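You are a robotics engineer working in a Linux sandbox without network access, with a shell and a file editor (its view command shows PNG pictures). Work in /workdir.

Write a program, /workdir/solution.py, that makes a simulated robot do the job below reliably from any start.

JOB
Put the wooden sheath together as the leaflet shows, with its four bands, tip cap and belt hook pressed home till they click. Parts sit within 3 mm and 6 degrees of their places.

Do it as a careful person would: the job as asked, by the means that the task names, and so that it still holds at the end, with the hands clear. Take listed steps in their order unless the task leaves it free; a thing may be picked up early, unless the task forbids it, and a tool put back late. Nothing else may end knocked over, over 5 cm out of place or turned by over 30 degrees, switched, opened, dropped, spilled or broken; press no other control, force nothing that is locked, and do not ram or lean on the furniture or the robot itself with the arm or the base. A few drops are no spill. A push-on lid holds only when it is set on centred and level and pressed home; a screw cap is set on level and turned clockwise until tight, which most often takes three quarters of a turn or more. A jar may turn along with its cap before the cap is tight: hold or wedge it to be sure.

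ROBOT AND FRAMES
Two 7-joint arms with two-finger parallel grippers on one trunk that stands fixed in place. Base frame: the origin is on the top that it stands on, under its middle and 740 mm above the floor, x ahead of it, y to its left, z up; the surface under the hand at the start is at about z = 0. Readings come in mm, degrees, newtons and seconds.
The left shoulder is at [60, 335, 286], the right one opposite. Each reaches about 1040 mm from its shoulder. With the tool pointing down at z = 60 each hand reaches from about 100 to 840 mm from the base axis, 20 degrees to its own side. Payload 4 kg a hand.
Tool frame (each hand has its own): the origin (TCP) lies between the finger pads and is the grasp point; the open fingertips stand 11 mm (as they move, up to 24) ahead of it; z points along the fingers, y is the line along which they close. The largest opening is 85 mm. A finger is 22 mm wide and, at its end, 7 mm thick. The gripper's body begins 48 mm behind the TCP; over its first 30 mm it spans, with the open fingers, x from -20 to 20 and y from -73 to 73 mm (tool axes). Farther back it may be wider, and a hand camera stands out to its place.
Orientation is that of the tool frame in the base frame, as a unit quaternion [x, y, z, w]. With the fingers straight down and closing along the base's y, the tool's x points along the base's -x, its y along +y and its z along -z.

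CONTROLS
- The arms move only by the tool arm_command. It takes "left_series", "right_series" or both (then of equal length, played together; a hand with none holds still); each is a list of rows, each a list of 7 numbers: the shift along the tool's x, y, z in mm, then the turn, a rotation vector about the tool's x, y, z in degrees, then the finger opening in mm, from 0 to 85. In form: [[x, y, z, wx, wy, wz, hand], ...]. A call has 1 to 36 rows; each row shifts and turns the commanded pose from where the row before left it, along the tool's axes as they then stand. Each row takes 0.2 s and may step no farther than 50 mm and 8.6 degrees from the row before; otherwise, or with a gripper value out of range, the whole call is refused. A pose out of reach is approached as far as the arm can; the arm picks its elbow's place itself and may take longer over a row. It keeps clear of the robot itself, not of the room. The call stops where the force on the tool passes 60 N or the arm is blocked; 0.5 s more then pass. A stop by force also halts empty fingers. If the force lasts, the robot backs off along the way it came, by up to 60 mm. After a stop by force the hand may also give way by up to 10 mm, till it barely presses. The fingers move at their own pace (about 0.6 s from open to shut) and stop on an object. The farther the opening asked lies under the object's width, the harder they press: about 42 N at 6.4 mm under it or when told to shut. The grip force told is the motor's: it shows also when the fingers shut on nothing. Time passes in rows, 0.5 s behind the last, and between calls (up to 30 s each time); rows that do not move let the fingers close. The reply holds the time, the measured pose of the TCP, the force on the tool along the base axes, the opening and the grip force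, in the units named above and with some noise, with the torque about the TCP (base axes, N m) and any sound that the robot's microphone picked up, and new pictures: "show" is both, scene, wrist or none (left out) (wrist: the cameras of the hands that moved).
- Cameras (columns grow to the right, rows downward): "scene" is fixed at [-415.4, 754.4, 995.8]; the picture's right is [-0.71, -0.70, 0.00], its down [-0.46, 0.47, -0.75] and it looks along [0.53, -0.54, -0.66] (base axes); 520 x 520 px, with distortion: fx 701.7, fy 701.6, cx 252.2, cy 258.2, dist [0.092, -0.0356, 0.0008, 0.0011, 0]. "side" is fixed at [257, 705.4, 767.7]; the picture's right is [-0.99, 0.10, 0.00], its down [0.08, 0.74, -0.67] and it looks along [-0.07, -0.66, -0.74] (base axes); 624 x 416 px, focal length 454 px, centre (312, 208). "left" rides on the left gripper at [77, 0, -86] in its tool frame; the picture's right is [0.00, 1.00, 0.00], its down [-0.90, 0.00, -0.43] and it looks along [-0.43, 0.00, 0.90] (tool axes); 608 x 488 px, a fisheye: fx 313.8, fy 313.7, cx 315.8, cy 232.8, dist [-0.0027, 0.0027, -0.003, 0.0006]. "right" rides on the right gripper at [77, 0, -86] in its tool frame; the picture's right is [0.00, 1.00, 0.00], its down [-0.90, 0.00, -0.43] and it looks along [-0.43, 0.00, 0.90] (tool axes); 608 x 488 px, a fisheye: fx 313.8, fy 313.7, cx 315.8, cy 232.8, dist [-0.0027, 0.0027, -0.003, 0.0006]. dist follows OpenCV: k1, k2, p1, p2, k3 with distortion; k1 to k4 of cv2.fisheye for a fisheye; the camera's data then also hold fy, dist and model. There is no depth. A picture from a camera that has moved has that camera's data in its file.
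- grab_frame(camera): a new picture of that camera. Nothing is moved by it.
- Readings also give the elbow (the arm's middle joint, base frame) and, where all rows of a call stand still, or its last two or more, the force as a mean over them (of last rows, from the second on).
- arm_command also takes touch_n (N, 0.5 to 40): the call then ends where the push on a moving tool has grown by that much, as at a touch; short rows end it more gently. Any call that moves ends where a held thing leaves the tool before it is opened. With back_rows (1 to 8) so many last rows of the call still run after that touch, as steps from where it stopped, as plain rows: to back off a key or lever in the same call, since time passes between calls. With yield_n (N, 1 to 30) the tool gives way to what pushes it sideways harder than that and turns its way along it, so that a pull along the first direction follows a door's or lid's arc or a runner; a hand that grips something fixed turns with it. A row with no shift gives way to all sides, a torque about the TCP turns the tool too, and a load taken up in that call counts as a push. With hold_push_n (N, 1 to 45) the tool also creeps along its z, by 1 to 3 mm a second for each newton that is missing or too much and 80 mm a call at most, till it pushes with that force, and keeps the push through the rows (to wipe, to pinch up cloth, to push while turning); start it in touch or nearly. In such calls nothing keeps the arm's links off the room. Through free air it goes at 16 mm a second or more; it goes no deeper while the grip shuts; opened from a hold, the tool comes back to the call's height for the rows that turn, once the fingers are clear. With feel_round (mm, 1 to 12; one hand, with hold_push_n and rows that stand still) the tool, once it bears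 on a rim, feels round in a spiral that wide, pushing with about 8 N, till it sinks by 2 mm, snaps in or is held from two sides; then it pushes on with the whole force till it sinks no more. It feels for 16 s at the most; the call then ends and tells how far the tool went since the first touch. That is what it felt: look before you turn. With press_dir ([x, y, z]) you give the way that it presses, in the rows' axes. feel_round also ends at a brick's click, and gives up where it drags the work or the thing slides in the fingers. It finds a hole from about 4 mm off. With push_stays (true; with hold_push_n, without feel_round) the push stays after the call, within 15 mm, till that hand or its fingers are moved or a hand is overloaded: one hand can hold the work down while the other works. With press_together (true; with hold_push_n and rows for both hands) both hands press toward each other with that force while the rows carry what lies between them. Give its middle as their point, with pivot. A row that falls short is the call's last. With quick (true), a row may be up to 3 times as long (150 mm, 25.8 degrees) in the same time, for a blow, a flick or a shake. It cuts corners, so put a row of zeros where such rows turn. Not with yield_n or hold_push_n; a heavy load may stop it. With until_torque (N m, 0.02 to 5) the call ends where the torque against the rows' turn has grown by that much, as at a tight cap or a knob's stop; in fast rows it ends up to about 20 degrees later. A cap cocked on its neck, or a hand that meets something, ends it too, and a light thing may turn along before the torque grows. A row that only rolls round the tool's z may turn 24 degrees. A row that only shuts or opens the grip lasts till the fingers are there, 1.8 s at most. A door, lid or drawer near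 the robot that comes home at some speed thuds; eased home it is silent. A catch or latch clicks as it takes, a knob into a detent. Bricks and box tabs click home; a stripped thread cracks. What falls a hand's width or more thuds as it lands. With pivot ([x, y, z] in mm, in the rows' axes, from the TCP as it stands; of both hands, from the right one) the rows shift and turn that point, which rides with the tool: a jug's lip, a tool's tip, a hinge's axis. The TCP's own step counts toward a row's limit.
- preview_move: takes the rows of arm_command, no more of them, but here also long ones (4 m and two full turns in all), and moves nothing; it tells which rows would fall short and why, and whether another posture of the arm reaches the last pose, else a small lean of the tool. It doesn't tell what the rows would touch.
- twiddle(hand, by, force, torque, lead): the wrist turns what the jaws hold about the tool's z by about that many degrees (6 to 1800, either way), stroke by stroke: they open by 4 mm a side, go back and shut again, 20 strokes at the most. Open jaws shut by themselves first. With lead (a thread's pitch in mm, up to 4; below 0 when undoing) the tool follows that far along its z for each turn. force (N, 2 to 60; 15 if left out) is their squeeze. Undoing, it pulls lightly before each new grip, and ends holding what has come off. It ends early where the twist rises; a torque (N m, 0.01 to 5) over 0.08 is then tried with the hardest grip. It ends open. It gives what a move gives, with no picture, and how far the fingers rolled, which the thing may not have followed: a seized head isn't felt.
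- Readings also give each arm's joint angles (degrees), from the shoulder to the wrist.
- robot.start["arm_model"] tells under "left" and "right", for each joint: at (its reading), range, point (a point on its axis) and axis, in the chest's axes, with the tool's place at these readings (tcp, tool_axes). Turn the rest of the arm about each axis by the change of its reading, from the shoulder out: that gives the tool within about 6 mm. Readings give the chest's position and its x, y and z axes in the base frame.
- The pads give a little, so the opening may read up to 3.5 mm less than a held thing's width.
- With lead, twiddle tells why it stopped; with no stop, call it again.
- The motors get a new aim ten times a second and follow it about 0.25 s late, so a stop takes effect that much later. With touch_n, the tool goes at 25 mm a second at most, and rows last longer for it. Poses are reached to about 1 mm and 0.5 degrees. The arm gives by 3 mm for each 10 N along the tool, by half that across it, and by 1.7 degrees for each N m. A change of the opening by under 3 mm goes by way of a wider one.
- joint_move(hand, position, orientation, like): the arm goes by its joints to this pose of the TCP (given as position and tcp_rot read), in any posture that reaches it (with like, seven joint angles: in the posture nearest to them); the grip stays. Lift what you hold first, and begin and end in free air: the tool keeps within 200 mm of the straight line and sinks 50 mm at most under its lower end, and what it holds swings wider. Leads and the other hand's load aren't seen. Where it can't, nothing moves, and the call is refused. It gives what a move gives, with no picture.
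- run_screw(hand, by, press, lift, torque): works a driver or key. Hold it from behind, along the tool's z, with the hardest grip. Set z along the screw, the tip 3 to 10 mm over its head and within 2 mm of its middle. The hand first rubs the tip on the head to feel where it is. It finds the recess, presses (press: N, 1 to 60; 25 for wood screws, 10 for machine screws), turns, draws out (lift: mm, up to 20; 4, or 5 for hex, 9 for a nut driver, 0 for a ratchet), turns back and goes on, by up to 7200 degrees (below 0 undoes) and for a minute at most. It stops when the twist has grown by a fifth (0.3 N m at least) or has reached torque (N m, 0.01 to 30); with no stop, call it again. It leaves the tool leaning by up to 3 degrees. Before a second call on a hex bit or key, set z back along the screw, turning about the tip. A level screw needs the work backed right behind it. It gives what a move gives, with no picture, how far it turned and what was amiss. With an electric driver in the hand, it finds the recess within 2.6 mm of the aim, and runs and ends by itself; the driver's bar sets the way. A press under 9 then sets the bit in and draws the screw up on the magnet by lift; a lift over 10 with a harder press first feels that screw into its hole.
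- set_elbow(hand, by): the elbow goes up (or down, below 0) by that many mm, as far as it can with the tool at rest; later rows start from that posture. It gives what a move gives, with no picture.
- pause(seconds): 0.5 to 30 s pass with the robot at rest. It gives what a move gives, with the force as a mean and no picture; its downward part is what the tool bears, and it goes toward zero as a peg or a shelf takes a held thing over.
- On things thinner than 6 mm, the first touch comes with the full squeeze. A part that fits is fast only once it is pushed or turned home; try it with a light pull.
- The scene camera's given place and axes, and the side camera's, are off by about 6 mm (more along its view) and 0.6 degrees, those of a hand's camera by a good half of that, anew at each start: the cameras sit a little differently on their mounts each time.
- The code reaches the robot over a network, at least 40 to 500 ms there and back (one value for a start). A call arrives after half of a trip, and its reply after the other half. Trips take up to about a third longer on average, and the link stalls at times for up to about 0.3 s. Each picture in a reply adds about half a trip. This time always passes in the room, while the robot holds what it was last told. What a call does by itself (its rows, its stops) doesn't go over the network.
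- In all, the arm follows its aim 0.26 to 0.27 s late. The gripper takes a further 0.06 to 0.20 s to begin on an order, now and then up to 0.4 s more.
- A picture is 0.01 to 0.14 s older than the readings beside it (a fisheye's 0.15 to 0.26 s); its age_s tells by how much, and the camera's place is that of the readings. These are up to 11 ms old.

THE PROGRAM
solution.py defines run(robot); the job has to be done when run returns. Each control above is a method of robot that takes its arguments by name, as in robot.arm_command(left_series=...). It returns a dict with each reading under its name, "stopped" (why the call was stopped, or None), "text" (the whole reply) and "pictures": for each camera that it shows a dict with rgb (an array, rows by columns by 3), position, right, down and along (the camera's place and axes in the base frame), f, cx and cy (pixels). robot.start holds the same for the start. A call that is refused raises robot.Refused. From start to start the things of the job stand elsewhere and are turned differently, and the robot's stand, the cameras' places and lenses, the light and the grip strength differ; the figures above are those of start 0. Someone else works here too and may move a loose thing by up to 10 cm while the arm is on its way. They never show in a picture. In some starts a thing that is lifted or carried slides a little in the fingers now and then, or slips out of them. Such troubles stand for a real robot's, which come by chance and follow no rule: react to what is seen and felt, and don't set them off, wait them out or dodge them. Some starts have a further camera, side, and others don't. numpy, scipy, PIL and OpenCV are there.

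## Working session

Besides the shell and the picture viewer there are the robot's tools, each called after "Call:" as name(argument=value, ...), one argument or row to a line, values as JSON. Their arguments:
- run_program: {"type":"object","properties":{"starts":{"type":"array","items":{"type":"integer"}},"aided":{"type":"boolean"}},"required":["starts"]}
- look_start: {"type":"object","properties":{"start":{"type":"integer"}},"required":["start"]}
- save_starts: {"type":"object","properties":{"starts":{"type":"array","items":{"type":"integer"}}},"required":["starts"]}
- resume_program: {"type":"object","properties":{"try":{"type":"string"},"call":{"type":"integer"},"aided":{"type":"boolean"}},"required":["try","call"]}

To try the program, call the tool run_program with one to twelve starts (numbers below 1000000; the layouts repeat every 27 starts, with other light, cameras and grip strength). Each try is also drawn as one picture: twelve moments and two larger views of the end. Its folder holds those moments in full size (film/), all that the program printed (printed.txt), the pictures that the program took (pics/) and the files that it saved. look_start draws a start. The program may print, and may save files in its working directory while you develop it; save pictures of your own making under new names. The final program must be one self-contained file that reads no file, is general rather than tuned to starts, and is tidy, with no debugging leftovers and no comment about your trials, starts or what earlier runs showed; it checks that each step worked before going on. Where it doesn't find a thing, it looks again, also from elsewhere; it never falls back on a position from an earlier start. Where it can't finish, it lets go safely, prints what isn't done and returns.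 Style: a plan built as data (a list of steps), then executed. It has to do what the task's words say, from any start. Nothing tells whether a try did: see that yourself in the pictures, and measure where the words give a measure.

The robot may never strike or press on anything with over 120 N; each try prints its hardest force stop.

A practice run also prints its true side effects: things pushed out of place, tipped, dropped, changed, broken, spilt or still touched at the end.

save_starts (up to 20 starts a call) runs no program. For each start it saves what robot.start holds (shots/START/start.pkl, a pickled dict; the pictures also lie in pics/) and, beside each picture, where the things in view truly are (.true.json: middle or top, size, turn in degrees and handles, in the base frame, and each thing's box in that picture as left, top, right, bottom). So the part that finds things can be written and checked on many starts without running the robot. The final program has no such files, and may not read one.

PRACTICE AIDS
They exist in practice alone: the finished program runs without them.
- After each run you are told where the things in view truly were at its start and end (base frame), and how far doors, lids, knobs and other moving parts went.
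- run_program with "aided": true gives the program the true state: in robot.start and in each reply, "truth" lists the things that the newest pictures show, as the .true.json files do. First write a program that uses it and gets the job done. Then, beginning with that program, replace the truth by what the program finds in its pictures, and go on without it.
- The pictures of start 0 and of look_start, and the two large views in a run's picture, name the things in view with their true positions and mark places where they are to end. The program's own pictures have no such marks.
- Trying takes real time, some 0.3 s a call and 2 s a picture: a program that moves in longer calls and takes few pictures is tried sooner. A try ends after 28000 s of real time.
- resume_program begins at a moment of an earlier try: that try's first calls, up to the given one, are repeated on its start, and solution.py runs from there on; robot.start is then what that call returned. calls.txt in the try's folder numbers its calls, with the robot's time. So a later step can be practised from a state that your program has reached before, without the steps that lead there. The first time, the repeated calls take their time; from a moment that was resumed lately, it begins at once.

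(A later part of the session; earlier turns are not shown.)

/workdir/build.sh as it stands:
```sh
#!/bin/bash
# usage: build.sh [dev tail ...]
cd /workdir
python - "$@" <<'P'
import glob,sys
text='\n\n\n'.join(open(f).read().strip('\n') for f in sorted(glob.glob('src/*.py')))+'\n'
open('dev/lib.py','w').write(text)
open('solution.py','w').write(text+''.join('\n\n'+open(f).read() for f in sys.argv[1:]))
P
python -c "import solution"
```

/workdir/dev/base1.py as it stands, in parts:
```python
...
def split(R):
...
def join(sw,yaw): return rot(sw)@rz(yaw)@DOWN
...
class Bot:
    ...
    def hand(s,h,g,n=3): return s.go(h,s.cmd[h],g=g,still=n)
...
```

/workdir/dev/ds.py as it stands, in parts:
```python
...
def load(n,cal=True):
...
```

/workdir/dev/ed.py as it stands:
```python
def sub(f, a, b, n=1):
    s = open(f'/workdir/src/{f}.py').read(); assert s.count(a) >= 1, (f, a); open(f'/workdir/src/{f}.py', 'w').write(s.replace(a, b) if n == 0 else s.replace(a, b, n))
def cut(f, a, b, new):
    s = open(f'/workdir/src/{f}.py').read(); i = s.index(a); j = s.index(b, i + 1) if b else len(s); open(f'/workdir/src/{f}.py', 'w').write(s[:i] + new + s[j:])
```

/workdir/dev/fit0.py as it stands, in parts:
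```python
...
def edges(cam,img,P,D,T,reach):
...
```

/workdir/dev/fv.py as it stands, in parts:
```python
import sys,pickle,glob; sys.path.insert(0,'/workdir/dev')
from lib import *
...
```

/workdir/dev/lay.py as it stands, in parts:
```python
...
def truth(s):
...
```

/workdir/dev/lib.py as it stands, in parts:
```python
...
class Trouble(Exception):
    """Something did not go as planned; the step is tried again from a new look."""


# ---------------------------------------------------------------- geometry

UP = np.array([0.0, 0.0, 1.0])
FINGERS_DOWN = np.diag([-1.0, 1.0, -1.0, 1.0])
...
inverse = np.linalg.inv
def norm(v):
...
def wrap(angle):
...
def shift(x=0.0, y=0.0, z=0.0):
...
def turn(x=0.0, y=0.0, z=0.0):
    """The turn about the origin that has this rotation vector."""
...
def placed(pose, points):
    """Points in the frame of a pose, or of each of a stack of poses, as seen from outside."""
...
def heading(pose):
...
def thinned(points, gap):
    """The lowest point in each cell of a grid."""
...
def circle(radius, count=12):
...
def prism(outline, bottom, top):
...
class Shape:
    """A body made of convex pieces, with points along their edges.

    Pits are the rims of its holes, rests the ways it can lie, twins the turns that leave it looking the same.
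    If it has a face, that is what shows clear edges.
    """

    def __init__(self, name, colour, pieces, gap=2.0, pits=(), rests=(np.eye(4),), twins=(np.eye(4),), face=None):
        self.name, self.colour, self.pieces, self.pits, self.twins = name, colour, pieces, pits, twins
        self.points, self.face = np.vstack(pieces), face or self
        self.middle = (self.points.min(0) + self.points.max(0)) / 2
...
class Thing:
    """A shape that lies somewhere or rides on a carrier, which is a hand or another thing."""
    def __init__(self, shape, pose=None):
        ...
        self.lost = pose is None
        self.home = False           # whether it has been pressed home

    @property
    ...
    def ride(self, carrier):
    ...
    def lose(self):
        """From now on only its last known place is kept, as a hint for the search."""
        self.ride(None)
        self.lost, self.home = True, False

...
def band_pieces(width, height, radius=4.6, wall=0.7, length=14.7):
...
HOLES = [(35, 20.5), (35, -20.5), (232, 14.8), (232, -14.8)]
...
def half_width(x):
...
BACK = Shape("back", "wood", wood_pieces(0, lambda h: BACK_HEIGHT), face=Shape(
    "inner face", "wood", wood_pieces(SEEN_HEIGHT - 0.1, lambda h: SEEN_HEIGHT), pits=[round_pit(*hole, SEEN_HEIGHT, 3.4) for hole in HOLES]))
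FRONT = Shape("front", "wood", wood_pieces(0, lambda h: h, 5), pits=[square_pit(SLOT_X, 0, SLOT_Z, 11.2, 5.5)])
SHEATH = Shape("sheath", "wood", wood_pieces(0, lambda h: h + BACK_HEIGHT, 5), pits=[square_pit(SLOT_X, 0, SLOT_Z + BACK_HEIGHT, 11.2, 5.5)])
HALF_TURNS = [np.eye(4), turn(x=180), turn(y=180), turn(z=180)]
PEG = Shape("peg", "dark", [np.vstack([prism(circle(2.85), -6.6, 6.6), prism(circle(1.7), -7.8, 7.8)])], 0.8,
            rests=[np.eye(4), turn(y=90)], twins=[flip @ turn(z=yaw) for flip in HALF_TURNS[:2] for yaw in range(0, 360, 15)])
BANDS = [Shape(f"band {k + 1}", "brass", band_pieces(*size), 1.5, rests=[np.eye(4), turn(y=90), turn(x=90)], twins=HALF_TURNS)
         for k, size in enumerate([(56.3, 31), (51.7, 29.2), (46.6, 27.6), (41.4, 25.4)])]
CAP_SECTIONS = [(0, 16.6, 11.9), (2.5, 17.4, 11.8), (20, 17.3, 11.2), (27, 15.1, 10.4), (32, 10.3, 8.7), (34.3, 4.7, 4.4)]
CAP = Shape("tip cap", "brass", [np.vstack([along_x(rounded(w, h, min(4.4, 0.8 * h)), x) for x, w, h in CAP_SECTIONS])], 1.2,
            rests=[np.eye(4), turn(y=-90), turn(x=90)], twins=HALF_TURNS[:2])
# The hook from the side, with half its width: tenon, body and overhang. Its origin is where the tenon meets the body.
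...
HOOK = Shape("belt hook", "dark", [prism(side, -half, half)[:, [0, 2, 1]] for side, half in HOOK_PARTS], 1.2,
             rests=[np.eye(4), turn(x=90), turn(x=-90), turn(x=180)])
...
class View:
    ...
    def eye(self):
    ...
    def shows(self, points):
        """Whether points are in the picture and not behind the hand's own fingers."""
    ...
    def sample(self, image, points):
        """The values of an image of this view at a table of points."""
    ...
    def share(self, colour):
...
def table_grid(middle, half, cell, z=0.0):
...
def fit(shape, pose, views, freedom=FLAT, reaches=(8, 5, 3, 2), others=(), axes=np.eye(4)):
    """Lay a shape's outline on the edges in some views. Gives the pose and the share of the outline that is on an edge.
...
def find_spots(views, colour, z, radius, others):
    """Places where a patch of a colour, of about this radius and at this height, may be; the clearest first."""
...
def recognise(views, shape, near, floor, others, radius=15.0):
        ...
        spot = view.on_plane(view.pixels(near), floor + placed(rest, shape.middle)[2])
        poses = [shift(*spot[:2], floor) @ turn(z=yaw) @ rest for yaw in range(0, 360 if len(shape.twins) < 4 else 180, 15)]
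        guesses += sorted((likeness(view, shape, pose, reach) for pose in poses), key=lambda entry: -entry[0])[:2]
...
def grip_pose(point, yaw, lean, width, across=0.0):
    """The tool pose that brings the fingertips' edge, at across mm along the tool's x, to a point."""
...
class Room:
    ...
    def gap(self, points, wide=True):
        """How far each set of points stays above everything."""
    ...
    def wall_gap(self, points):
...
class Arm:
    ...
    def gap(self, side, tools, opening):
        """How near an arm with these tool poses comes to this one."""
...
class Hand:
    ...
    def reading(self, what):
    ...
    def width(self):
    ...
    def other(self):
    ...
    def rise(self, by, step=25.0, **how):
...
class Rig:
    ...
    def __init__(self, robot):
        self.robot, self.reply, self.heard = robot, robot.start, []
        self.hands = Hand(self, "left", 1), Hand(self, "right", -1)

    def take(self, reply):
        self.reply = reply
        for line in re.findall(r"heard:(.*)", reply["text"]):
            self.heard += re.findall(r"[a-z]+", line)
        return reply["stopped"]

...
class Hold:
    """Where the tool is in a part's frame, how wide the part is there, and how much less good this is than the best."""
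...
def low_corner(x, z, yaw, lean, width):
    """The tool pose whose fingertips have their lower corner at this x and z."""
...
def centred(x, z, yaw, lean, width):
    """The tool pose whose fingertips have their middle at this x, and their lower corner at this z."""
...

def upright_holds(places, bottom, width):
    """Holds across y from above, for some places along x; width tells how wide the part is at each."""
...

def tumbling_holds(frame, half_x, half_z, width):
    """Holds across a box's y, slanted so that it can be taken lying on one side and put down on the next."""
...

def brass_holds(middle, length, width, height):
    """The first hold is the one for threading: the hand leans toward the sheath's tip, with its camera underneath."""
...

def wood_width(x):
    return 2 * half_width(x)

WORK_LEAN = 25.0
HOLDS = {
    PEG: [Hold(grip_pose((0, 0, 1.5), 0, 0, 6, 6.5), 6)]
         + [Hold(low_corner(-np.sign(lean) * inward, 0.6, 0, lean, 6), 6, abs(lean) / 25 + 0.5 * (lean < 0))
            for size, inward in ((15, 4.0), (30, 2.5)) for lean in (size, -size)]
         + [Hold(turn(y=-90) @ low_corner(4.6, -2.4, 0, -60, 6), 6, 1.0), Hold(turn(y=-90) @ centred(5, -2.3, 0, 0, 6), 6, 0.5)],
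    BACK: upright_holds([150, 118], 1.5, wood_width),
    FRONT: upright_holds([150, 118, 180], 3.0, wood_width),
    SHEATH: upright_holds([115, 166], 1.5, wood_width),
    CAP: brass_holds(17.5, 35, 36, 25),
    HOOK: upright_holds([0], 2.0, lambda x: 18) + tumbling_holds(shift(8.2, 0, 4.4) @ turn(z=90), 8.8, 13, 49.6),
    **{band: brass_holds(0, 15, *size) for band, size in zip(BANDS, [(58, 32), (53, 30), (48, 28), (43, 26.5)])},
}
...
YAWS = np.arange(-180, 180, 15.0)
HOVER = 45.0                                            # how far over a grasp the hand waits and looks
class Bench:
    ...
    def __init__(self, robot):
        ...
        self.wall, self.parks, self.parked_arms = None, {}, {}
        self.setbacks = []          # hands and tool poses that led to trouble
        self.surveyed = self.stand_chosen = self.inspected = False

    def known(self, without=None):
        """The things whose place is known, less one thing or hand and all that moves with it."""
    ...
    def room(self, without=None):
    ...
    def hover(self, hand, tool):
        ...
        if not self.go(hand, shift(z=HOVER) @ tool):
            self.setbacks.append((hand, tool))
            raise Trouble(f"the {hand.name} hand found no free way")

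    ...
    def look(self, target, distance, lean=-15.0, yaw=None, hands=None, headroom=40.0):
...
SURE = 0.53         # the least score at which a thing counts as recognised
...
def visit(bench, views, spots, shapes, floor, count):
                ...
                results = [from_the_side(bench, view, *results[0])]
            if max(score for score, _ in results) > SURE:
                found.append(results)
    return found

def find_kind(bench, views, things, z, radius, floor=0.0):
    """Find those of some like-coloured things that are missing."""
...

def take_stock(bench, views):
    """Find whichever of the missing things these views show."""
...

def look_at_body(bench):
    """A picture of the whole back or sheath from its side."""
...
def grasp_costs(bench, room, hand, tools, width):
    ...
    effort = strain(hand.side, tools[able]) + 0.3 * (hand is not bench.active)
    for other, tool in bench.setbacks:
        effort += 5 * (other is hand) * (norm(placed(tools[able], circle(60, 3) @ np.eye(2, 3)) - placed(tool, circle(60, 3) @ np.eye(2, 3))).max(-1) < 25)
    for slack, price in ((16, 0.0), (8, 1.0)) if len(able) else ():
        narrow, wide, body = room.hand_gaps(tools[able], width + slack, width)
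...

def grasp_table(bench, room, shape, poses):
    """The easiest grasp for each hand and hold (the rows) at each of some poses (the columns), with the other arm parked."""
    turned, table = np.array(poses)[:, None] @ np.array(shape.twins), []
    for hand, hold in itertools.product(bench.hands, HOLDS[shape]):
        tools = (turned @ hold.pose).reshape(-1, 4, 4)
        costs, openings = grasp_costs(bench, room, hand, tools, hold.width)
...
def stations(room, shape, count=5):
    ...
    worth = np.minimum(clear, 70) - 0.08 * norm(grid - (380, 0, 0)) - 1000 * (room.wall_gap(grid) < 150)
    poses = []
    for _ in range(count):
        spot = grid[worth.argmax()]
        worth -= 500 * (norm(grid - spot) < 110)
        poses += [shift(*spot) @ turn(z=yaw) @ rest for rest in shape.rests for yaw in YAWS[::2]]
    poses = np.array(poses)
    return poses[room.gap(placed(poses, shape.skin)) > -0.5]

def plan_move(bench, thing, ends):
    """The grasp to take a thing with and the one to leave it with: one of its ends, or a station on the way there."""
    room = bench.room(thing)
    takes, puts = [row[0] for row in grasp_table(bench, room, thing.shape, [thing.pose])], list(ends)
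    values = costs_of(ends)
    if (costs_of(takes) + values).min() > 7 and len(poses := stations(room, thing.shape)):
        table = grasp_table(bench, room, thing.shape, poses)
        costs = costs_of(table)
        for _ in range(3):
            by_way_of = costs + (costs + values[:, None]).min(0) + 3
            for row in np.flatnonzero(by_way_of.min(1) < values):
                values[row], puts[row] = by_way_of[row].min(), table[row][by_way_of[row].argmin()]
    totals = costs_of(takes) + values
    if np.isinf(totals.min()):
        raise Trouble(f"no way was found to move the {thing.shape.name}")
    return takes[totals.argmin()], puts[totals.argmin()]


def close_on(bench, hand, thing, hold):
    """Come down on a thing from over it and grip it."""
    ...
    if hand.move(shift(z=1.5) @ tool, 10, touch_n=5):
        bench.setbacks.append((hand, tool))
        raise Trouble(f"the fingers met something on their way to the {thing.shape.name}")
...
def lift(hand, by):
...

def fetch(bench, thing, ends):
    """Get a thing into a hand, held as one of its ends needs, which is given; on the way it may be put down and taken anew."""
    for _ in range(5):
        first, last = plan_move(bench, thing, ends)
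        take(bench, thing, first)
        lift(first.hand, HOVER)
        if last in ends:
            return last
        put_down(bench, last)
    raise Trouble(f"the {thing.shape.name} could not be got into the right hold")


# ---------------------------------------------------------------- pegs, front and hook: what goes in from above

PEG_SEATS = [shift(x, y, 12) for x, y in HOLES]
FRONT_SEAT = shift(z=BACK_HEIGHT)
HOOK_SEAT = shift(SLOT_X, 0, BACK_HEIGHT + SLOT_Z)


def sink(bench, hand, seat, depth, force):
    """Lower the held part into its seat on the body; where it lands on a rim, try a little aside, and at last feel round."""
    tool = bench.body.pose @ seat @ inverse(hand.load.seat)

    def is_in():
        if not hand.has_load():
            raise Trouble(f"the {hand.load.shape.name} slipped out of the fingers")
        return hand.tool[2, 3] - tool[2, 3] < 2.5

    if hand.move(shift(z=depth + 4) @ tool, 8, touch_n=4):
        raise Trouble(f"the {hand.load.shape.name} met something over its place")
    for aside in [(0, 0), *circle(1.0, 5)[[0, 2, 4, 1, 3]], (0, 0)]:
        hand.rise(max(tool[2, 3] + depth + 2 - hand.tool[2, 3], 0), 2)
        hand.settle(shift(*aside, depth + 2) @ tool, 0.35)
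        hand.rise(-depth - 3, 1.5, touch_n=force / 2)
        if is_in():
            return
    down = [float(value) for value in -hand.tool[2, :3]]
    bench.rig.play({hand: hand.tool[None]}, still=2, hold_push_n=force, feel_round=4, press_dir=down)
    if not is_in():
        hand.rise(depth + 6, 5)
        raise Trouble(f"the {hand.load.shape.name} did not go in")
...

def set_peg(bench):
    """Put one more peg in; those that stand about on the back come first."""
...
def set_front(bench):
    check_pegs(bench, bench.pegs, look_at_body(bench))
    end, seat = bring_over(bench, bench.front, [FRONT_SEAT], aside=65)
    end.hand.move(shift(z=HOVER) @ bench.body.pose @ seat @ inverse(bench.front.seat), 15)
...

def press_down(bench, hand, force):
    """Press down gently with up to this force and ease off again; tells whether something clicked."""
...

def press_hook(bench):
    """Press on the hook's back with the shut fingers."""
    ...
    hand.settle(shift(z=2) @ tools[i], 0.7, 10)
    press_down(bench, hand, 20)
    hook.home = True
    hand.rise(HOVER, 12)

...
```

```bash
cd /workdir && python - <<'P'
import numpy as np
np.set_printoptions(suppress=True,precision=2,linewidth=160)
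R=np.load('/tmp/a4.npy'); print(R[(R[:,1]>15)&(R[:,2]<300)&(np.abs(R[:,0]-R[:,3])>0.35)])
P
grep -n -B16 -A6 "pop" runs/031_start5/trace.txt | cut -c1-200; echo ......; grep -n -B14 -A3 "pop" runs/031_start4/trace.txt | cut -c1-200
```

```text
[[  0.    28.44 271.38   1.     0.16   0.64  -0.47   1.    25.     0.  ]
 [  1.    29.56 272.3    0.     0.     0.     0.37   1.    27.     0.  ]
 [  1.    15.6  245.92   0.     0.     0.     0.33   1.    27.     0.  ]
 [  1.    16.43 246.94   0.     0.     0.     0.32   1.    27.     0.  ]
 [  0.    29.48 272.64   1.     0.     0.62  -0.46   1.    34.     0.  ]
 [  1.    27.91 270.78   0.     0.     0.     0.37   1.    36.     0.  ]
 [  1.    17.08 250.33   0.     0.    -0.     0.33   1.    36.     0.  ]
 [  1.    17.54 250.95   0.     0.     0.     0.33   1.    36.     0.  ]
 [  1.    29.92 270.55   0.     0.     0.     0.22   2.    26.     0.  ]
 [  1.    15.1  242.89   0.     0.     0.     0.25   2.    26.     0.  ]
 [  1.    15.8  243.72   0.     0.     0.     0.23   2.    26.     0.  ]
 [  1.    20.93 162.59   0.4    0.3    0.19  -0.24   4.    25.     1.  ]
 [  0.    29.66 263.92   1.     0.     0.6   -0.47   6.    21.     0.  ]
 [  1.    15.43 245.37   0.     0.     0.     0.33   9.    19.     0.  ]
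 [  0.    30.23 272.88   0.99   0.     0.58  -0.44   9.    21.     0.  ]
 [  1.    15.55 244.01   0.     0.    -0.     0.32   9.    26.     0.  ]
 [  0.    30.28 273.4    1.     0.05   0.57  -0.47   9.    28.     0.  ]]
279-  slide_along @496 [326.7   0.9  11.3] -> 270.5 11.5
280-      497 r [354.1 -94.0  72.1] F [ 0.4  0.2 -1.1] w 42.6 touch 
281-      498 r [354.1 -94.0  72.0] F [ 0.7 -0.2 -0.1] w 42.6  
282-  shove @498 6 from [271.4  -0.1  11.4]
283-      499 r [354.6 -82.1  71.8] F [ 0.3 -0.2  0.9] w 42.6 touch ['row 20 (right hand): force']
284-      500 r [354.6 -82.4  71.9] F [ 0.1 -1.4 -0.1] w 42.6  
285-  shove @500 -3 from [262.8  -0.2  12.1]
286-      501 r [354.1 -88.8  71.7] F [-0.4  0.6  0.3] w 42.6 touch 
287-      502 r [354.1 -88.7  71.7] F [ 1.1  0.3 -0.1] w 42.6  
288-  shove @502 10 from [269.0  -0.1  12.2]
289-      503 r [354.7 -77.0  71.3] F [ 1.2 -1.7  0.4] w 42.6 touch ['row 25 (right hand): force']
290-      504 r [354.7 -77.5  72.2] F [ 0.9 -1.1 -0.5] w 42.6  
291-  shove @504 -3 from [263.2  -0.3  13.4]
292-      505 r [354.7 -83.6  72.5] F [ 0.5  0.3 -0.7] w 42.6 touch 
293-      506 r [354.7 -83.5  72.6] F [ 0.4 -0.3 -0.2] w 42.6  
294-  shove @506 14 from [268.9  -0.3  13.8]
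295:      507 r [355.6 -70.0  72.1] F [ 1.1 -0.9 -1.0] w 42.6 touch ['heard: pop', 'row 30 (right hand): force']
296-      508 r [355.1 -69.9  71.9] F [ 1.4 -1.2 -0.3] w 42.6  
297-      509 r [355.4 -70.3  72.3] F [ 1.3 -0.6  0.3] w 42.6  
298-  shove @509 -3 from [262.9  -0.5  16.6]
299-      510 r [355.4 -77.5  72.4] F [-0.3  0.8 -0.1] w 42.6 touch 
300-      511 r [355.4 -77.4  72.4] F [ 0.7 -0.0  0.2] w 42.6  
301-      512 r [355.2 -77.3  69.6] F [-0.3  1.2  1.5] w 42.6  
--
393-    fit#52 confirm sheath support 0.92 d [ 1.3 -0.6 -0.0] [-0.0 -0.0 -0.1] at [379.4  58.7  16.5] -90.14 T [380  59  22] -90 0
394-    seats [-0.5  2.0  4.0 10.0]
395-  take @638 sheath left lean 25 w49 open 65 cost 0.7 at [372.1  55.6  26.9] yaw -90
396-    fit#53 confirm sheath support 0.65 d [1.7 0.7 0.0] [-0.0  0.0 -0.2] at [380.1  57.0  16.5] -90.38 T [380  59  22] -90 0
397-      646 l [374.4  54.0  28.5] F [-0.4 -0.9 -0.5] w 65.5 touch 
398-      settle x1 [0.5 0.2 0.5] [-0.1 -0.3  0.2]
399-      653 r [373.5  -0.6  28.3] F [-0.2 -0.2  0.8] w 64.0 touch 
400-      settle x2 [-0.1 -0.3  0.0] [ 0.2 -0.3 -0.2]
401-  push_home @657 
402-  slide_along @657 [211.8  -0.1  12.3] -> 210.5 12.4
403-      658 r [372.9  -1.4  31.6] F [ 0.8 -0.8 -0.3] w 47.9 touch 
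404-      659 r [372.9  -1.4  31.7] F [ 1.1 -0.4 -0.5] w 47.9  
405-  shove @659 6 from [210.8   0.1  12.2]
406-      660 r [373.6   3.5  31.7] F [ 1.5  0.0 -2.1] w 47.9 touch ['heard: snap', 'row 13 (right hand): force']
407-      661 r [373.1   3.8  31.5] F [ 1.9  0.5 -2.1] w 47.9  
408-      662 r [373.9   4.0  31.3] F [ 1.3 -0.6 -1.4] w 47.9  
409:      663 r [373.9   3.9  31.2] F [ 0.1 -0.6 -0.5] w 47.9  ['heard: pop']
410-  lay_down @663 
411-      664 l [374.4  57.3  31.1] F [-0.4  1.0 -3.7] w 48.3 touch 
412-      664 r [373.7   3.9  30.5] F [ 0.2 -0.6  0.4] w 47.9 touch 
413-      665 l [374.7  58.0  27.1] F [0.3 0.8 3.6] w 48.3 touch 
414-      665 r [374.8   3.2  26.7] F [-0.3  0.3  2.5] w 47.9 touch 
415-== press band 1 home @669 t=1192 cpu=52
......
295-      544 r [353.3 -61.5  73.5] F [-0.3 -0.6 -0.1] w 42.7 touch ['row 25 (right hand): force']
296-      545 r [353.3 -61.6  74.2] F [ 0.5 -0.9 -0.2] w 42.7  
297-  shove @545 -3 from [265.6  -0.2  14.2]
298-      546 r [352.7 -67.1  73.7] F [1.9 1.0 0.1] w 42.7 touch 
299-      547 r [352.6 -67.0  73.6] F [1.0 0.1 0.2] w 42.7  
300-  shove @547 14 from [270.8  -0.5  14.6]
301-      548 r [354.0 -54.6  72.9] F [ 0.1 -1.9  0.1] w 42.7 touch ['row 28 (right hand): force']
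302-      549 r [354.1 -54.7  73.7] F [ 0.1 -1.5 -0.6] w 42.7  
303-      550 r [353.7 -55.2  73.4] F [ 0.6 -0.2 -0.3] w 42.7  
304-  shove @550 -3 from [265.6  -0.3  16.0]
305-      551 r [353.1 -62.4  73.5] F [ 1.5  0.6 -0.3] w 42.7 touch 
306-      552 r [353.1 -62.5  73.5] F [1.0 0.7 0.1] w 42.7  
307-      553 r [353.4 -62.5  71.5] F [1.0 0.0 1.5] w 42.7  
308-      554 r [353.8 -51.0  70.5] F [ 0.9 -2.0  0.5] w 42.7 touch ['row 20 (right hand): force']
309:      555 r [353.6 -51.3  76.6] F [ 1.6  1.1 -1.2] w 42.7  ['heard: pop']
310-      556 r [353.6 -46.9  76.2] F [ 1.8 -1.6  0.4] w 42.7 touch ['row 14 (right hand): force']
311-      557 r [353.2 -47.4  76.3] F [ 1.6 -1.2 -0.8] w 42.7  
312-      558 r [354.0 -47.7  75.7] F [ 0.8 -0.5  0.1] w 42.7  
```

```bash
cd /workdir && cp -r src /workdir/dev/src_031 && cat > /tmp/e1.py <<'P'
import sys; sys.path.insert(0,'/workdir/dev')
from ed import *
# ---- head
sub('00_head','''    """Something did not go as planned; the step is tried again from a new look."""
''','''    """Something did not go as planned; the step is tried again from a new look."""


class NoWay(Trouble):
    """A hand has no free way to a pose; another pose may do."""
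''')
# ---- shapes
sub('20_shapes','''    Pits are the rims of its holes, rests the ways it can lie, twins the turns that leave it looking the same.
    If it has a face, that is what shows clear edges.
    """

    def __init__(self, name, colour, pieces, gap=2.0, pits=(), rests=(np.eye(4),), twins=(np.eye(4),), face=None):
        self.name, self.colour, self.pieces, self.pits, self.twins = name, colour, pieces, pits, twins
''','''    Pits are the rims of its holes and rests the ways it can lie. Twins are the turns that leave it fitting the same,
    looks those that leave it looking the same. If it has a face, that is what shows clear edges.
    """

    def __init__(self, name, colour, pieces, gap=2.0, pits=(), rests=(np.eye(4),), twins=(np.eye(4),), looks=None, face=None):
        self.name, self.colour, self.pieces, self.pits, self.twins, self.looks = name, colour, pieces, pits, twins, looks or twins
''')
sub('20_shapes','''        self.home = False           # whether it has been pressed home
''','''        self.clicked = False        # whether it has been heard to click home on its carrier
        self.home = False           # whether it is known to be home still
''')
sub('20_shapes','self.lost, self.home = True, False','self.lost, self.clicked, self.home = True, False, False')
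sub('20_shapes','''BANDS = [Shape(f"band {k + 1}", "brass", band_pieces(*size), 1.5, rests=[np.eye(4), turn(y=90), turn(x=90)], twins=HALF_TURNS)
''','''BANDS = [Shape(f"band {k + 1}", "brass", band_pieces(*size), 1.5, rests=[np.eye(4), turn(y=90), turn(x=90)], looks=HALF_TURNS)
''')
sub('20_shapes','rests=[np.eye(4), turn(y=-90), turn(x=90)], twins=HALF_TURNS[:2])','rests=[np.eye(4), turn(y=-90), turn(x=90)], looks=HALF_TURNS[:2])')
sub('40_finding','len(shape.twins) < 4','len(shape.looks) < 4')
# ---- holds
cut('55_holds','def upright_holds','def tumbling_holds','''def upright_holds(places, bottom, width, leans=(0, -15, 15, -30, 30)):
    """Holds across y from above, for some places along x; width tells how wide the part is at each."""
    return [Hold(centred(x + np.cos(np.radians(yaw)) * lean / 10, bottom, yaw, lean, width(x)), width(x), abs(lean) / 30 + abs(x - places[0]) / 60)
            for x in places for yaw in (0, 180) for lean in leans]


''')
cut('55_holds','def brass_holds','def wood_width','''def brass_holds(shape, length, width, height):
    """The first hold is the one for threading: the hand leans toward the sheath's tip, with its camera underneath."""
    middle = shape.middle[0]
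    frame = shift(middle)
    holds = ([Hold(frame @ centred(min(3, 15 - middle), 2.2 - height / 2, 180, WORK_LEAN, width), width)]
             + upright_holds([middle], 3 - height / 2, lambda x: width, ALL_LEANS)
             + tumbling_holds(frame, length / 2, height / 2, width)[:4]
             + tumbling_holds(frame @ turn(x=90), length / 2, width / 2, height)[:4])
    every_way = [Hold(look @ hold.pose, hold.width, hold.cost) for look in shape.looks for hold in holds]
    return [every_way[i] for i in sorted(np.unique([hold.pose.round(2) + 0.0 for hold in every_way], axis=0, return_index=True)[1])]


def peg_holds():
    """For a standing peg; for one that lies and is to be stood up; and for one that lies and is only to be moved."""
    lying = turn(y=-90)
    return ([Hold(grip_pose((0, 0, 1.5), 0, 0, 6, 6.5), 6)]
            + [Hold(low_corner(-np.sign(lean) * inward, 0.6, 0, lean, 6), 6, abs(lean) / 25 + 0.5 * (lean < 0) + (size > 30))
               for size, inward in ((15, 4.0), (30, 2.5), (45, 0.0)) for lean in (size, -size)]
            + [Hold(lying @ low_corner(4.6, -2.4, 0, -60, 6), 6, 1.0), Hold(lying @ centred(5, -2.3, 0, 0, 6), 6, 0.5)]
            + [Hold(lying @ low_corner(-lean / 20, -2.4, 0, lean, 6), 6, 2.0) for lean in (-30, 30)])


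''')
cut('55_holds','WORK_LEAN = 25.0',None,'''WORK_LEAN = 25.0
ALL_LEANS = 0, -15, 15, -30, 30, -45, 45
HOLDS = {
    PEG: peg_holds(),
    BACK: upright_holds([150, 118], 1.5, wood_width),
    FRONT: upright_holds([150, 118, 180], 3.0, wood_width),
    SHEATH: upright_holds([115, 166], 1.5, wood_width),
    CAP: brass_holds(CAP, 35, 36, 25),
    HOOK: upright_holds([0], 2.0, lambda x: 18, ALL_LEANS) + tumbling_holds(shift(8.2, 0, 4.4) @ turn(z=90), 8.8, 13, 49.6),
    **{band: brass_holds(band, 15, *size) for band, size in zip(BANDS, [(58, 32), (53, 30), (48, 28), (43, 26.5)])},
}
''')
# ---- bench
sub('60_bench','# hands and tool poses that led to trouble','# hands and tool poses that led to trouble, each with what it costs to try again')
sub('60_bench','''            self.setbacks.append((hand, tool))
            raise Trouble(f"the {hand.name} hand found no free way")''','''            self.setbacks.append((hand, tool, 30))
            raise NoWay(f"the {hand.name} hand found no free way")''')
# ---- survey
cut('65_survey','def find_kind','def take_stock','''def has_footing(bench, points, floor):
    """Whether small things at these points would stand on the back, clear of its holes, or else on the free table."""
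    if not floor:
        return bench.room().gap(points[:, None] * (1, 1, 0) + circle(1.5, 4) @ np.eye(2, 3), wide=False) > -1
    x, y, _ = placed(inverse(bench.body.pose), points).T
    on_back = (x > -10) & (x < 338) & (y > -half_width(x) - 3) & (y < np.maximum(half_width(x), 42 - 0.5 * x) + 3)
    return on_back & (norm(np.c_[x, y][:, None] - HOLES).min(1) > 4.5)


def way_round(bench, thing, pose):
    """Of the poses that look the same, the one most like the thing's last; at first, the parts point the way the halves do."""
    models = [thing] if thing.seat is not None else [other for other in (bench.leaflet, bench.body, bench.front) if not other.lost]
    return max((pose @ look for look in thing.shape.looks), key=lambda trial: sum((trial * model.pose)[:3, :3].sum() for model in models))


def find_kind(bench, views, things, z, radius, floor=0.0):
    """Find those of some like-coloured things that are missing."""
    things = missing(things)
    if not things:
        return
    shapes, colour = list(dict.fromkeys(thing.shape for thing in things)), things[0].shape.colour
    masks = [thing for thing in bench.known() if thing.shape.colour == colour or (shapes == [PEG] and not (floor and thing is bench.body))]
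    masks += [Thing(PEG, bench.body.pose @ shift(*hole, 4)) for hole in HOLES if floor]
    spots = find_spots(views, colour, floor + z, radius, [bench.leaflet, *masks])
    if floor and spots:
        spots = list(np.array(spots)[has_footing(bench, np.array(spots), floor)])
    found = visit(bench, views, spots, shapes, floor, len(things))
    if not found:
        return
    results = [[result[shapes.index(thing.shape)] for result in found] for thing in things]
    scores = [[score + 0.3 * (thing.seat is not None and norm(thing.middle - placed(pose, thing.shape.middle)) < 5) for score, pose in row]
              for thing, row in zip(things, results)]
    for i, j in zip(*linear_sum_assignment(scores, maximize=True)):
        if results[i][j][0] > SURE - 0.08:
            things[i].pose = way_round(bench, things[i], results[i][j][1])


''')
sub('65_survey','''            if max(score for score, _ in results) > SURE:
''','''            if shapes == [PEG] and not has_footing(bench, results[0][1][None, :3, 3], floor)[0]:
                continue
            if max(score for score, _ in results) > SURE + 0.08 * bool(floor):
''')
cut('65_survey','def look_at_body',None,'''def look_at_body(bench, lean=-15.0):
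    """A picture of the whole back or sheath from its side."""
    body = bench.body
    locate(bench, body)
    view = bench.look(body.middle, 220, lean, (heading(body.pose) + 90, True))
    if not view:
        raise Trouble(f"no hand got a view of the {body.shape.name}")
    confirm(bench, body, view)
    return view


def confirm(bench, thing, view):
    """Refine where a thing lies from a close view, which has to be the clearer the more it differs; else the thing counts as lost."""
    others = [other for other in bench.known() if other is not thing]
    pose, support = fit(thing.shape, thing.pose, [view], others=others)
    moved = norm(placed(pose, thing.shape.middle) - thing.middle)
    if support < np.interp(moved, (2, 7), (0.35, 0.6)):
        thing.lose()
        raise Trouble(f"the {thing.shape.name} is not where it was")
    thing.pose = pose
''')
P
python /tmp/e1.py && ./build.sh dev/trace.py && python - <<'P'
import sys; sys.path.insert(0,'/workdir/dev')
from lib import *
print({s.name:len(h) for s,h in HOLDS.items()}); print([s.middle.round(2).tolist() for s in (CAP,*BANDS)])
from lay import truth
import collections
print(collections.Counter((t['centre'][2],t['tilt']) for n in range(27) for t in truth(n) if 'peg' in t['name']))
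for n in range(27):
    L=[t for t in truth(n) if 'leaflet' in t['name']][0]['yaw']; d=90*round(L/90); F=[t for t in truth(n) if 'front' in t['name']][0]['yaw']
    print(n,d,int(wrap(L-d)),int(wrap(F-d)),[int(wrap(2*(t['yaw']-d))/2) for t in truth(n) if 'band' in t['name'] or 'cap' in t['name']],len(truth(n)))
P
```

```text
{'peg': 11, 'back': 20, 'front': 30, 'sheath': 20, 'tip cap': 42, 'belt hook': 22, 'band 1': 48, 'band 2': 48, 'band 3': 48, 'band 4': 48}
[[17.15, 0.0, 0.0], [0.0, 0.0, 0.0], [0.0, 0.0, 0.0], [0.0, 0.0, 0.0], [0.0, 0.0, 0.0]]
Counter({(8.0, 0): 82, (19.0, 0): 16, (3.0, 90): 4})
0 -90 9 1 [-20, -11, -10, -26, 11] 13
1 -180 10 -5 [13, 20, -7, -54, 25] 13
2 -90 -1 -1 [11, 19, 12, -19, -1] 13
3 -90 -5 -2 [35, 9, 7, -43, 8] 13
4 -90 2 -2 [-26, -32, 42, -53, 31] 12
5 -90 3 -9 [-23, -22, 13, -32, -18] 13
6 -180 9 -5 [-29, -38, -3, -83, 16] 13
7 -90 -9 0 [2, -4, 30, -48, -43] 13
8 0 16 -2 [41, 16, -3, -17, -26] 12
9 180 0 -9 [-7, -18, 22, -35, -14] 13
10 -90 7 2 [40, -13, -23, -40, -1] 13
11 0 -8 -2 [21, -17, -24, -79, -24] 13
12 -180 2 0 [-8, -33, -3, -43, -32] 13
13 -90 -1 1 [43, -31, 0, -51, 29] 13
14 180 -4 -1 [25, 8, -29, -48, -28] 13
15 -90 10 -2 [40, 12, -19, -58, 16] 12
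16 180 -3 -5 [36, -14, -31, -38, -32] 12
17 -90 -4 -1 [17, 26, 31, -24, 3] 13
18 -90 -3 -6 [18, 30, -28, -17, 23] 13
19 -90 -2 -2 [-18, -10, 26, -37, -28] 13
20 0 9 -2 [19, -3, -26, -56, -18] 12
21 -90 10 6 [-1, 8, -30, -23, 0] 13
22 -90 8 0 [16, -39, 7, -31, 31] 13
23 -90 -2 -1 [25, 22, -20, -47, -1] 13
24 -90 -18 0 [-2, 20, 8, -38, 1] 13
25 -90 -2 -1 [-19, 28, 14, -54, 7] 12
26 180 -1 12 [10, 13, -18, -47, -35] 13
```

```bash
cd /workdir && cat > /tmp/e2.py <<'P'
import sys; sys.path.insert(0,'/workdir/dev')
from ed import *
sub('70_handling','''    for other, tool in bench.setbacks:
        effort += 5 * (other is hand) * (norm(placed(tools[able], circle(60, 3) @ np.eye(2, 3)) - placed(tool, circle(60, 3) @ np.eye(2, 3))).max(-1) < 25)
''','''    marks = circle(60, 3) @ np.eye(2, 3)
    for other, tool, price in bench.setbacks:
        effort += price * (other is hand) * (norm(placed(tools[able], marks) - placed(tool, marks)).max(-1) < 25)
''')
sub('70_handling','bench.setbacks.append((hand, tool))','bench.setbacks.append((hand, tool, 5))')
sub('70_handling','''def grasp_table(bench, room, shape, poses):''','''def grasp_table(bench, room, shape, poses, pairs=None):''')
sub('70_handling','for hand, hold in itertools.product(bench.hands, HOLDS[shape]):\n        tools = (turned','for hand, hold in pairs or itertools.product(bench.hands, HOLDS[shape]):\n        tools = (turned')
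sub('70_handling','''        poses += [shift(*spot) @ turn(z=yaw) @ rest for rest in shape.rests for yaw in YAWS[::2]]
''','''        poses += [shift(*spot) @ turn(z=yaw) @ rest for rest in rests for yaw in YAWS[::2]]
''')
sub('70_handling','''    poses = []
    for _ in range(count):
''','''    rests, poses = [], []
    for rest in (rest @ shift(*shape.middle) @ look @ shift(*-shape.middle) for rest in shape.rests for look in shape.looks):
        if not any(np.allclose((rest @ twin)[2], other[2]) for twin in shape.twins for other in rests):
            rests.append(rest)
    for _ in range(count):
''')
cut('70_handling','def plan_move','def close_on','''def plan_move(bench, thing, ends):
    """The grasp to take a thing with and the one to leave it with: one of its ends, or a station on the way there. None if there is no way."""
    room = bench.room(thing)
    takes, puts = [row[0] for row in grasp_table(bench, room, thing.shape, [thing.pose])], list(ends)
    values = costs_of(ends)
    if np.isinf(costs_of(takes).min()):
        return None
    if (costs_of(takes) + values).min() > 7 and len(poses := stations(room, thing.shape)):
        table = grasp_table(bench, room, thing.shape, poses)
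        costs = costs_of(table)
        for _ in range(4):
            by_way_of = costs + (costs + values[:, None]).min(0) + 3
            for row in np.flatnonzero(by_way_of.min(1) < values):
                values[row], puts[row] = by_way_of[row].min(), table[row][by_way_of[row].argmin()]
    totals = costs_of(takes) + values
    return None if np.isinf(totals.min()) else (takes[totals.argmin()], puts[totals.argmin()])


''')
cut('70_handling','def fetch',None,'''def fetch(bench, thing, ends):
    """Get a thing into a hand, held as one of its ends needs, which is given; on the way it may be put down and taken anew."""
    for _ in range(12):
        if not (move := plan_move(bench, thing, ends)):
            break
        first, last = move
        try:
            take(bench, thing, first)
        except NoWay:
            continue
        lift(first.hand, HOVER)
        if last in ends:
            return last
        put_down(bench, last)
    bench.blocked = thing
    raise Trouble(f"no way was found to move the {thing.shape.name}")


def carry(bench, thing, goals):
    put_down(bench, fetch(bench, thing, ends_at(bench, thing, goals)))


def stow(bench, hand):
    """Put the held thing down on a clear part of the table."""
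    room, shape = bench.room(hand.load), hand.load.shape
    grasps = grasp_table(bench, room, shape, stations(room, shape), [(hand, hand.grasp.hold)])[0]
    put_down(bench, min(grasps, key=lambda grasp: grasp.cost))


def make_room(bench):
    """Move the nearest thing away from one that the fingers cannot get at."""
    thing, bench.blocked = bench.blocked, None
    others = [other for other in bench.known(thing) if not other.carrier and other is not bench.plate]
    gaps = [norm(placed(other.pose, other.shape.skin) - thing.middle).min() for other in others]
    if min(gaps, default=np.inf) > 70:
        return
    other = others[np.argmin(gaps)]
    room, steps = bench.room(other), table_grid((0, 0), 180, 15).reshape(-1, 3)
    poses = np.array([shift(*step + other.middle) @ turn(z=yaw) @ shift(*-other.middle) @ other.pose for step in steps for yaw in (0, -20, 20)])
    skins = placed(poses, thinned(other.shape.skin, 8))
    free = (room.gap(skins) > -0.5) & (room.wall_gap(skins).min(1) > 100) & (norm(skins - thing.middle).min(1) > max(min(gaps) + 25, 50))
    effort = norm(skins - placed(other.pose, thinned(other.shape.skin, 8))).max(1) + 0.6 * norm(skins.mean(1) - (400, 0, 0))
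    if free.any():
        carry(bench, other, poses[free][np.argsort(effort[free])[:12]])
''')
sub('60_bench','''        self.surveyed = self''','''        self.blocked = None         # a thing that the fingers could not get at
        self.surveyed = self''')
# ---- joining
cut('75_joining','def set_peg','    end, seat = bring_over(bench, bench.front','''def count_pegs(bench):
    """Look slantwise at the back, so that a peg's dark top shows beside its hole, and note which holes have one."""
    view, body = look_at_body(bench, 30), bench.body
    tops = placed(body.pose @ np.array(PEG_SEATS), prism(circle(1.2, 6), 6.5, 6.5))
    for seat, top, dark in zip(PEG_SEATS, tops, view.sample(view.share("dark"), tops).mean(1)):
        there = [peg for peg in bench.pegs if not peg.lost and norm(peg.middle - top.mean(0)) < 10]
        if there and dark < 0.25 and view.shows(top).all():
            there[0].lose()
        elif not there and dark > 0.7 and (lost := missing(bench.pegs)):
            lost[0].carrier, lost[0].seat, lost[0].lost = body, seat, False


def set_peg(bench):
    """Put one more peg in: first those that stand about on the back, last those that lie or have to be looked for."""
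    peg = min((peg for peg in bench.pegs if peg.carrier is not bench.body), key=lambda peg: (peg.lost, peg.lost or -peg.middle[2]))
    if peg.lost:
        count_pegs(bench)
    if peg.carrier is bench.body:
        return
    end, seat = bring_over(bench, peg, free_holes(bench))
    sink(bench, end.hand, seat, 7, 8)
    let_go(end.hand, end.opening, bench.body)
    peg.seat = seat
    end.hand.rise(HOVER, 12)


def set_front(bench):
    count_pegs(bench)
    if free_holes(bench):
        raise Trouble("a peg does not stand in its hole")
''')
cut('75_joining','def press_down','def press_hook','''def press_down(hand, force):
    """Press down gently with up to this force and ease off again."""
    hand.rise(-12, 0.7, touch_n=force)
    hand.rise(max(hand.reading("force")[2], 0) / 3, 0.7)


def set_hook(bench):
    end, seat = bring_over(bench, bench.hook, [HOOK_SEAT])
    hand, hook, clicks = end.hand, bench.hook, bench.rig.clicks
    sink(bench, hand, seat, 9, 8)
    if bench.rig.clicks == clicks:
        press_down(hand, 10)
    let_go(hand, end.opening, bench.body)
    hook.seat = seat
    hook.clicked = hook.home = bench.rig.clicks > clicks
    hand.rise(HOVER, 12)


''')
sub('75_joining','''    press_down(bench, hand, 20)
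    hook.home = True
    hand.rise(HOVER, 12)''','''    clicks = bench.rig.clicks
    press_down(hand, 12 if hook.clicked else 20)
    hand.rise(HOVER, 12)
    hook.clicked = hook.home = hook.clicked or bench.rig.clicks > clicks
    if not hook.home:
        hook.ride(None)
        raise Trouble("the belt hook did not click home")''')
# ---- rig
sub('50_arms','''        self.robot, self.reply, self.heard = robot, robot.start, []
''','''        self.robot, self.reply = robot, robot.start
        self.clicks = self.pops = 0         # how often a part was heard to snap home, and to come loose
''')
sub('50_arms','''        for line in re.findall(r"heard:(.*)", reply["text"]):
            self.heard += re.findall(r"[a-z]+", line)
''','''        heard = " ".join(re.findall(r"heard:(.*)", reply["text"]))
        self.clicks, self.pops = self.clicks + heard.count("snap"), self.pops + heard.count("pop")
''')
P
python /tmp/e2.py; grep -rn "heard" runs/0[12]*/trace.txt runs/0[012]*/printed.txt 2>/dev/null | grep -o "heard: [a-z, ]*" | sort | uniq -c; python - <<'P'
import sys,glob; sys.path.insert(0,'/workdir/dev')
from st import *
for d in sorted(glob.glob('/workdir/runs/031_*')):
    f=sorted(glob.glob(d+'/state_*'),key=lambda s:int(s.split('_')[-1][:-4]))[0]
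    S=pickle.load(open(f,'rb'))['things']; L=90*round(heading(S[-1][1])/90)
    print(d[-7:],[None if t[1] is None else int(wrap(2*(heading(t[1])-L))/2) for t in S[7:12]],'plate',None if S[12][1] is None else (turn(z=-L)@(S[12][1]-S[0][1]))[:2,3],'hook',int(wrap(heading(S[2][1])-L)))
P
```

```text
      7 heard: pop
      3 heard: snap
_start0 [-22, -11, -15, 16, 23] plate [-97.3  55.9] hook -158
_start1 [10, 19, -12, -10, 37] plate [-100.5   52.2] hook 45
start10 [37, -13, -29, 2, 12] plate [-113.2   61.2] hook -70
start11 [18, -17, -29, -36, -11] plate [-86.8  72. ] hook -67
start15 [40, 11, -24, -15, 26] plate [-82.7  43.3] hook -58
_start2 [8, 17, 6, 24, 11] plate [-84.9  56.1] hook -136
_start3 [32, 7, 1, 0, 19] plate [-141.1   45.3] hook -62
_start4 [-28, -32, 40, -10, 43] plate [-65.2  64.7] hook 71
_start5 [-25, -22, 7, 11, -6] plate [-99.7  53.3] hook -119
_start6 [-31, -39, -8, -39, 28] plate [-81.6  69.6] hook -126
_start8 [39, 16, -8, 23, -15] plate [-80.   47.7] hook 16
_start9 [-9, -18, 16, 7, -1] plate [-120.8   64.4] hook -176
```

```bash
cd /workdir && for s in 10 15; do echo "--- $s"; awk '/== slide band 1/,/== slide band 2/' runs/031_start$s/trace.txt | cut -c1-190 | grep -v settle | tail -42; done
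```

```text
--- 10
  slide_along @339 [335.9   0.0   9.2] -> 326.5 14.5
      340 r [ 352.8 -254.7   65.0] F [-0.5 -0.2 -0.1] w 57.8 touch 
  slide_along @340 [327.0   0.1  14.3] -> 180.0 14.5
      341 r [ 352.9 -106.5   66.5] F [ 0.3 -0.5 -1.9] w 57.8 touch 
  lay_down @341 
      342 l [352.8 -23.9  30.0] F [-0.8 -0.1 -0.5] w 53.1 touch 
      342 r [ 353.2 -106.9   27.5] F [-0.1 -0.3 -2.7] w 57.8 touch 
      343 l [353.3 -23.9  25.6] F [ 0.0 -1.3  1.7] w 53.1 touch 
      343 r [ 353.6 -107.2   23.2] F [-1.6 -0.2  0.6] w 57.8 touch 
== press band 1 home @347 t=591 cpu=43
    fit#33 confirm sheath support 0.91 d [-1.3 -0.5 -0.0] [ 0.0 -0.0  0.1] at [359.8 -79.7  16.5] -90.00 T [360 -79  22] -90 0
    seats [96.5]
  take @354 sheath left lean 25 w58 open 74 cost 1.0 at [352.6  40.4  25.3] yaw -90
    fit#34 confirm sheath support 0.55 d [1.2 0.0 0.0] [-0.0 -0.0 -0.1] at [359.9 -80.9  16.5] -90.11 T [360 -79  22] -90 0
      359 l [353.9  38.7  26.3] F [ 0.7  0.3 -0.9] w 73.4 touch 
      365 r [ 353.7 -102.2   24.5] F [ 0.1 -0.3  0.0] w 74.7 touch 
  push_home @368 
  slide_along @368 [173.2   0.5  14.0] -> 80.5 14.2
      369 r [352.8 -32.1  31.4] F [-0.8  1.5 -2.9] w 58.0 touch ['row 16 (right hand): force']
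      370 r [353.6 -35.7  31.8] F [-1.6  1.9 -4.0] w 58.0  
      371 r [352.2 -17.8  33.0] F [-0.6  2.2 -4.2] w 58.0 touch ['row 6 (right hand): force']
      372 r [353.6 -22.8  33.5] F [-0.8  2.0 -5.0] w 58.0  
      373 r [354.2 -19.5  33.9] F [-1.4  2.3 -5.6] w 58.0 touch ['row 3 (right hand): force']
      374 r [353.1 -24.0  34.2] F [ 1.0  1.1 -6.2] w 58.0  
      375 r [352.1  -5.7  33.6] F [ 0.7 -1.7 -8.4] w 58.0 touch 
      376 r [351.9  -5.4  33.7] F [ 0.9 -2.4 -7.6] w 58.0  
      377 r [352.4  -6.4  31.7] F [ 1.6 -0.5 -2.3] w 58.0  
      378 r [352.8  -6.4  30.5] F [ 1.4 -0.1 -0.8] w 58.0  
  shove @378 6 from [82.7 -0.5 12.6]
      379 r [353.1   4.4  30.6] F [ 1.2 -0.2 -3.4] w 58.0 touch ['row 19 (right hand): force']
      380 r [353.1   4.4  30.5] F [ 0.2 -0.6 -3.4] w 58.0  
      381 r [353.4   3.6  29.6] F [-0.9  1.3  0.7] w 58.0  
      382 r [353.0   4.0  29.7] F [ 0.4 -0.2  0.7] w 58.0  
  shove @382 -3 from [74.6 -0.1 12.1]
      383 r [352.7   2.5  29.2] F [1.3 0.4 0.0] w 58.0 touch ['row 4 (right hand): force']
      384 r [352.4   3.0  29.1] F [ 1.1 -0.6 -0.0] w 58.0  
  lay_down @384 
      385 l [352.2  44.6  28.8] F [-3.0  2.2 -1.9] w 57.3 touch 
      385 r [352.1   3.2  26.4] F [ 3.0 -0.8  0.5] w 58.0 touch 
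      386 l [352.3  43.9  27.1] F [-1.9 -0.1 -0.6] w 57.3 touch ['row 6 (right hand): force']
      386 r [352.4   2.6  24.9] F [ 1.4 -0.7 -1.5] w 58.0 touch ['row 6 (right hand): force']
== slide band 2 on @390 t=673 cpu=44
--- 15
    fit#33 confirm sheath support 0.62 d [-1.2 -1.0  0.0] [-0.0 -0.0  0.1] at [359.0 -38.8  14.7] -89.88 T [360 -39  20] -90 0
      331 l [352.3  18.0  26.6] F [ 0.4 -0.3 -0.6] w 69.7 touch 
      338 r [ 352.7 -240.9   62.5] F [-0.1 -0.7 -0.3] w 57.5 touch 
    fit#34 look_in_hand sheath support 0.66 d [-1.8  0.0 -0.2] [ 0.0 -0.0  0.1] at [359.6 -40.1  60.5] -89.96 T [360 -39  65] -90 0
    fit#35 look_in_hand band 1 support 0.64 d [-0.3 -0.0 -0.1] [-0.0 -0.1  0.0] at [ 352.7 -229.8   55.0] -89.95 T [ 353 -230   55] 106 90
  slide_along @343 [346.7  -0.0  10.5] -> 336.5 9.9
      344 r [ 352.8 -223.1   62.3] F [-0.7  0.2 -0.2] w 57.5 touch 
  slide_along @344 [335.9   0.3   9.5] -> 326.5 14.5
      345 r [ 352.6 -213.9   66.9] F [-0.3 -0.1 -0.3] w 57.5 touch 
  slide_along @345 [326.7  -0.4  13.0] -> 180.0 14.5
      346 r [350.8 -67.0  68.2] F [-0.1 -1.9 -3.6] w 57.5 touch 
  lay_down @346 
      347 l [352.4  17.3  29.0] F [ 0.3  0.6 -0.2] w 53.2 touch 
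      347 r [352.0 -67.5  26.9] F [-0.4  0.3 -3.1] w 57.5 touch 
      348 l [352.7  17.7  25.2] F [ 1.3 -0.2 -1.6] w 53.2 touch ['row 8 (left hand): force']
      348 r [352.7 -67.4  23.1] F [-0.2  0.1  0.5] w 57.5 touch ['row 8 (left hand): force']
== press band 1 home @352 t=648 cpu=43
    fit#36 confirm sheath support 0.86 d [-1.0 -0.3  0.0] [-0.0 -0.0 -0.1] at [359.9 -38.9  16.5] -89.93 T [360 -39  22] -90 0
    seats [98.0]
  take @359 sheath left lean 25 w58 open 74 cost 0.3 at [352.5  81.2  25.3] yaw -90
    fit#37 confirm sheath support 0.57 d [0.7 0.3 0.0] [-0.0 -0.0 -0.1] at [360.2 -39.6  16.5] -89.99 T [360 -39  22] -90 0
      364 l [353.4  78.8  25.6] F [0.6 0.3 0.5] w 73.5 touch 
      370 r [353.2 -63.2  25.4] F [-0.2 -0.3 -0.2] w 75.0 touch 
  push_home @373 
  slide_along @373 [175.9   1.0  13.7] -> 80.5 14.2
      374 r [350.7  32.4  29.3] F [ 2.7 -0.8 -1.9] w 57.4 touch 
      375 r [350.7  32.6  29.5] F [ 2.3 -1.4 -1.8] w 57.4  
      376 r [351.2  32.9  28.3] F [ 1.7 -0.4 -0.6] w 57.4  
      377 r [351.8  31.3  28.0] F [ 0.2  0.3 -0.6] w 57.4  
  shove @377 6 from [81.9  0.2 12.0]
      378 r [352.7  40.5  28.6] F [ 0.2 -1.0 -2.5] w 57.4 touch ['row 18 (right hand): force']
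      379 r [352.7  40.7  28.5] F [ 0.1 -0.5 -2.9] w 57.4  
      380 r [352.9  40.1  27.9] F [-0.0 -0.3  0.9] w 57.4  
  shove @380 -3 from [75.3  0.2 12.1]
      381 r [352.6  38.7  27.3] F [-0.1 -0.1 -0.1] w 57.4 touch ['row 5 (right hand): force']
      382 r [352.7  38.9  27.5] F [ 0.3 -0.5 -0.5] w 57.4  
  lay_down @382 
      383 l [352.6  82.6  29.5] F [-0.2  0.7 -1.6] w 57.3 touch 
      383 r [352.6  38.8  26.4] F [ 0.6 -0.5  0.1] w 57.4 touch 
      384 l [352.3  82.9  26.6] F [-0.2 -1.2  0.4] w 57.3 touch ['row 8 (right hand): force']
      384 r [352.6  39.1  24.7] F [-0.2  0.8 -0.3] w 57.4 touch ['row 8 (right hand): force']
== slide band 2 on @388 t=724 cpu=43
```

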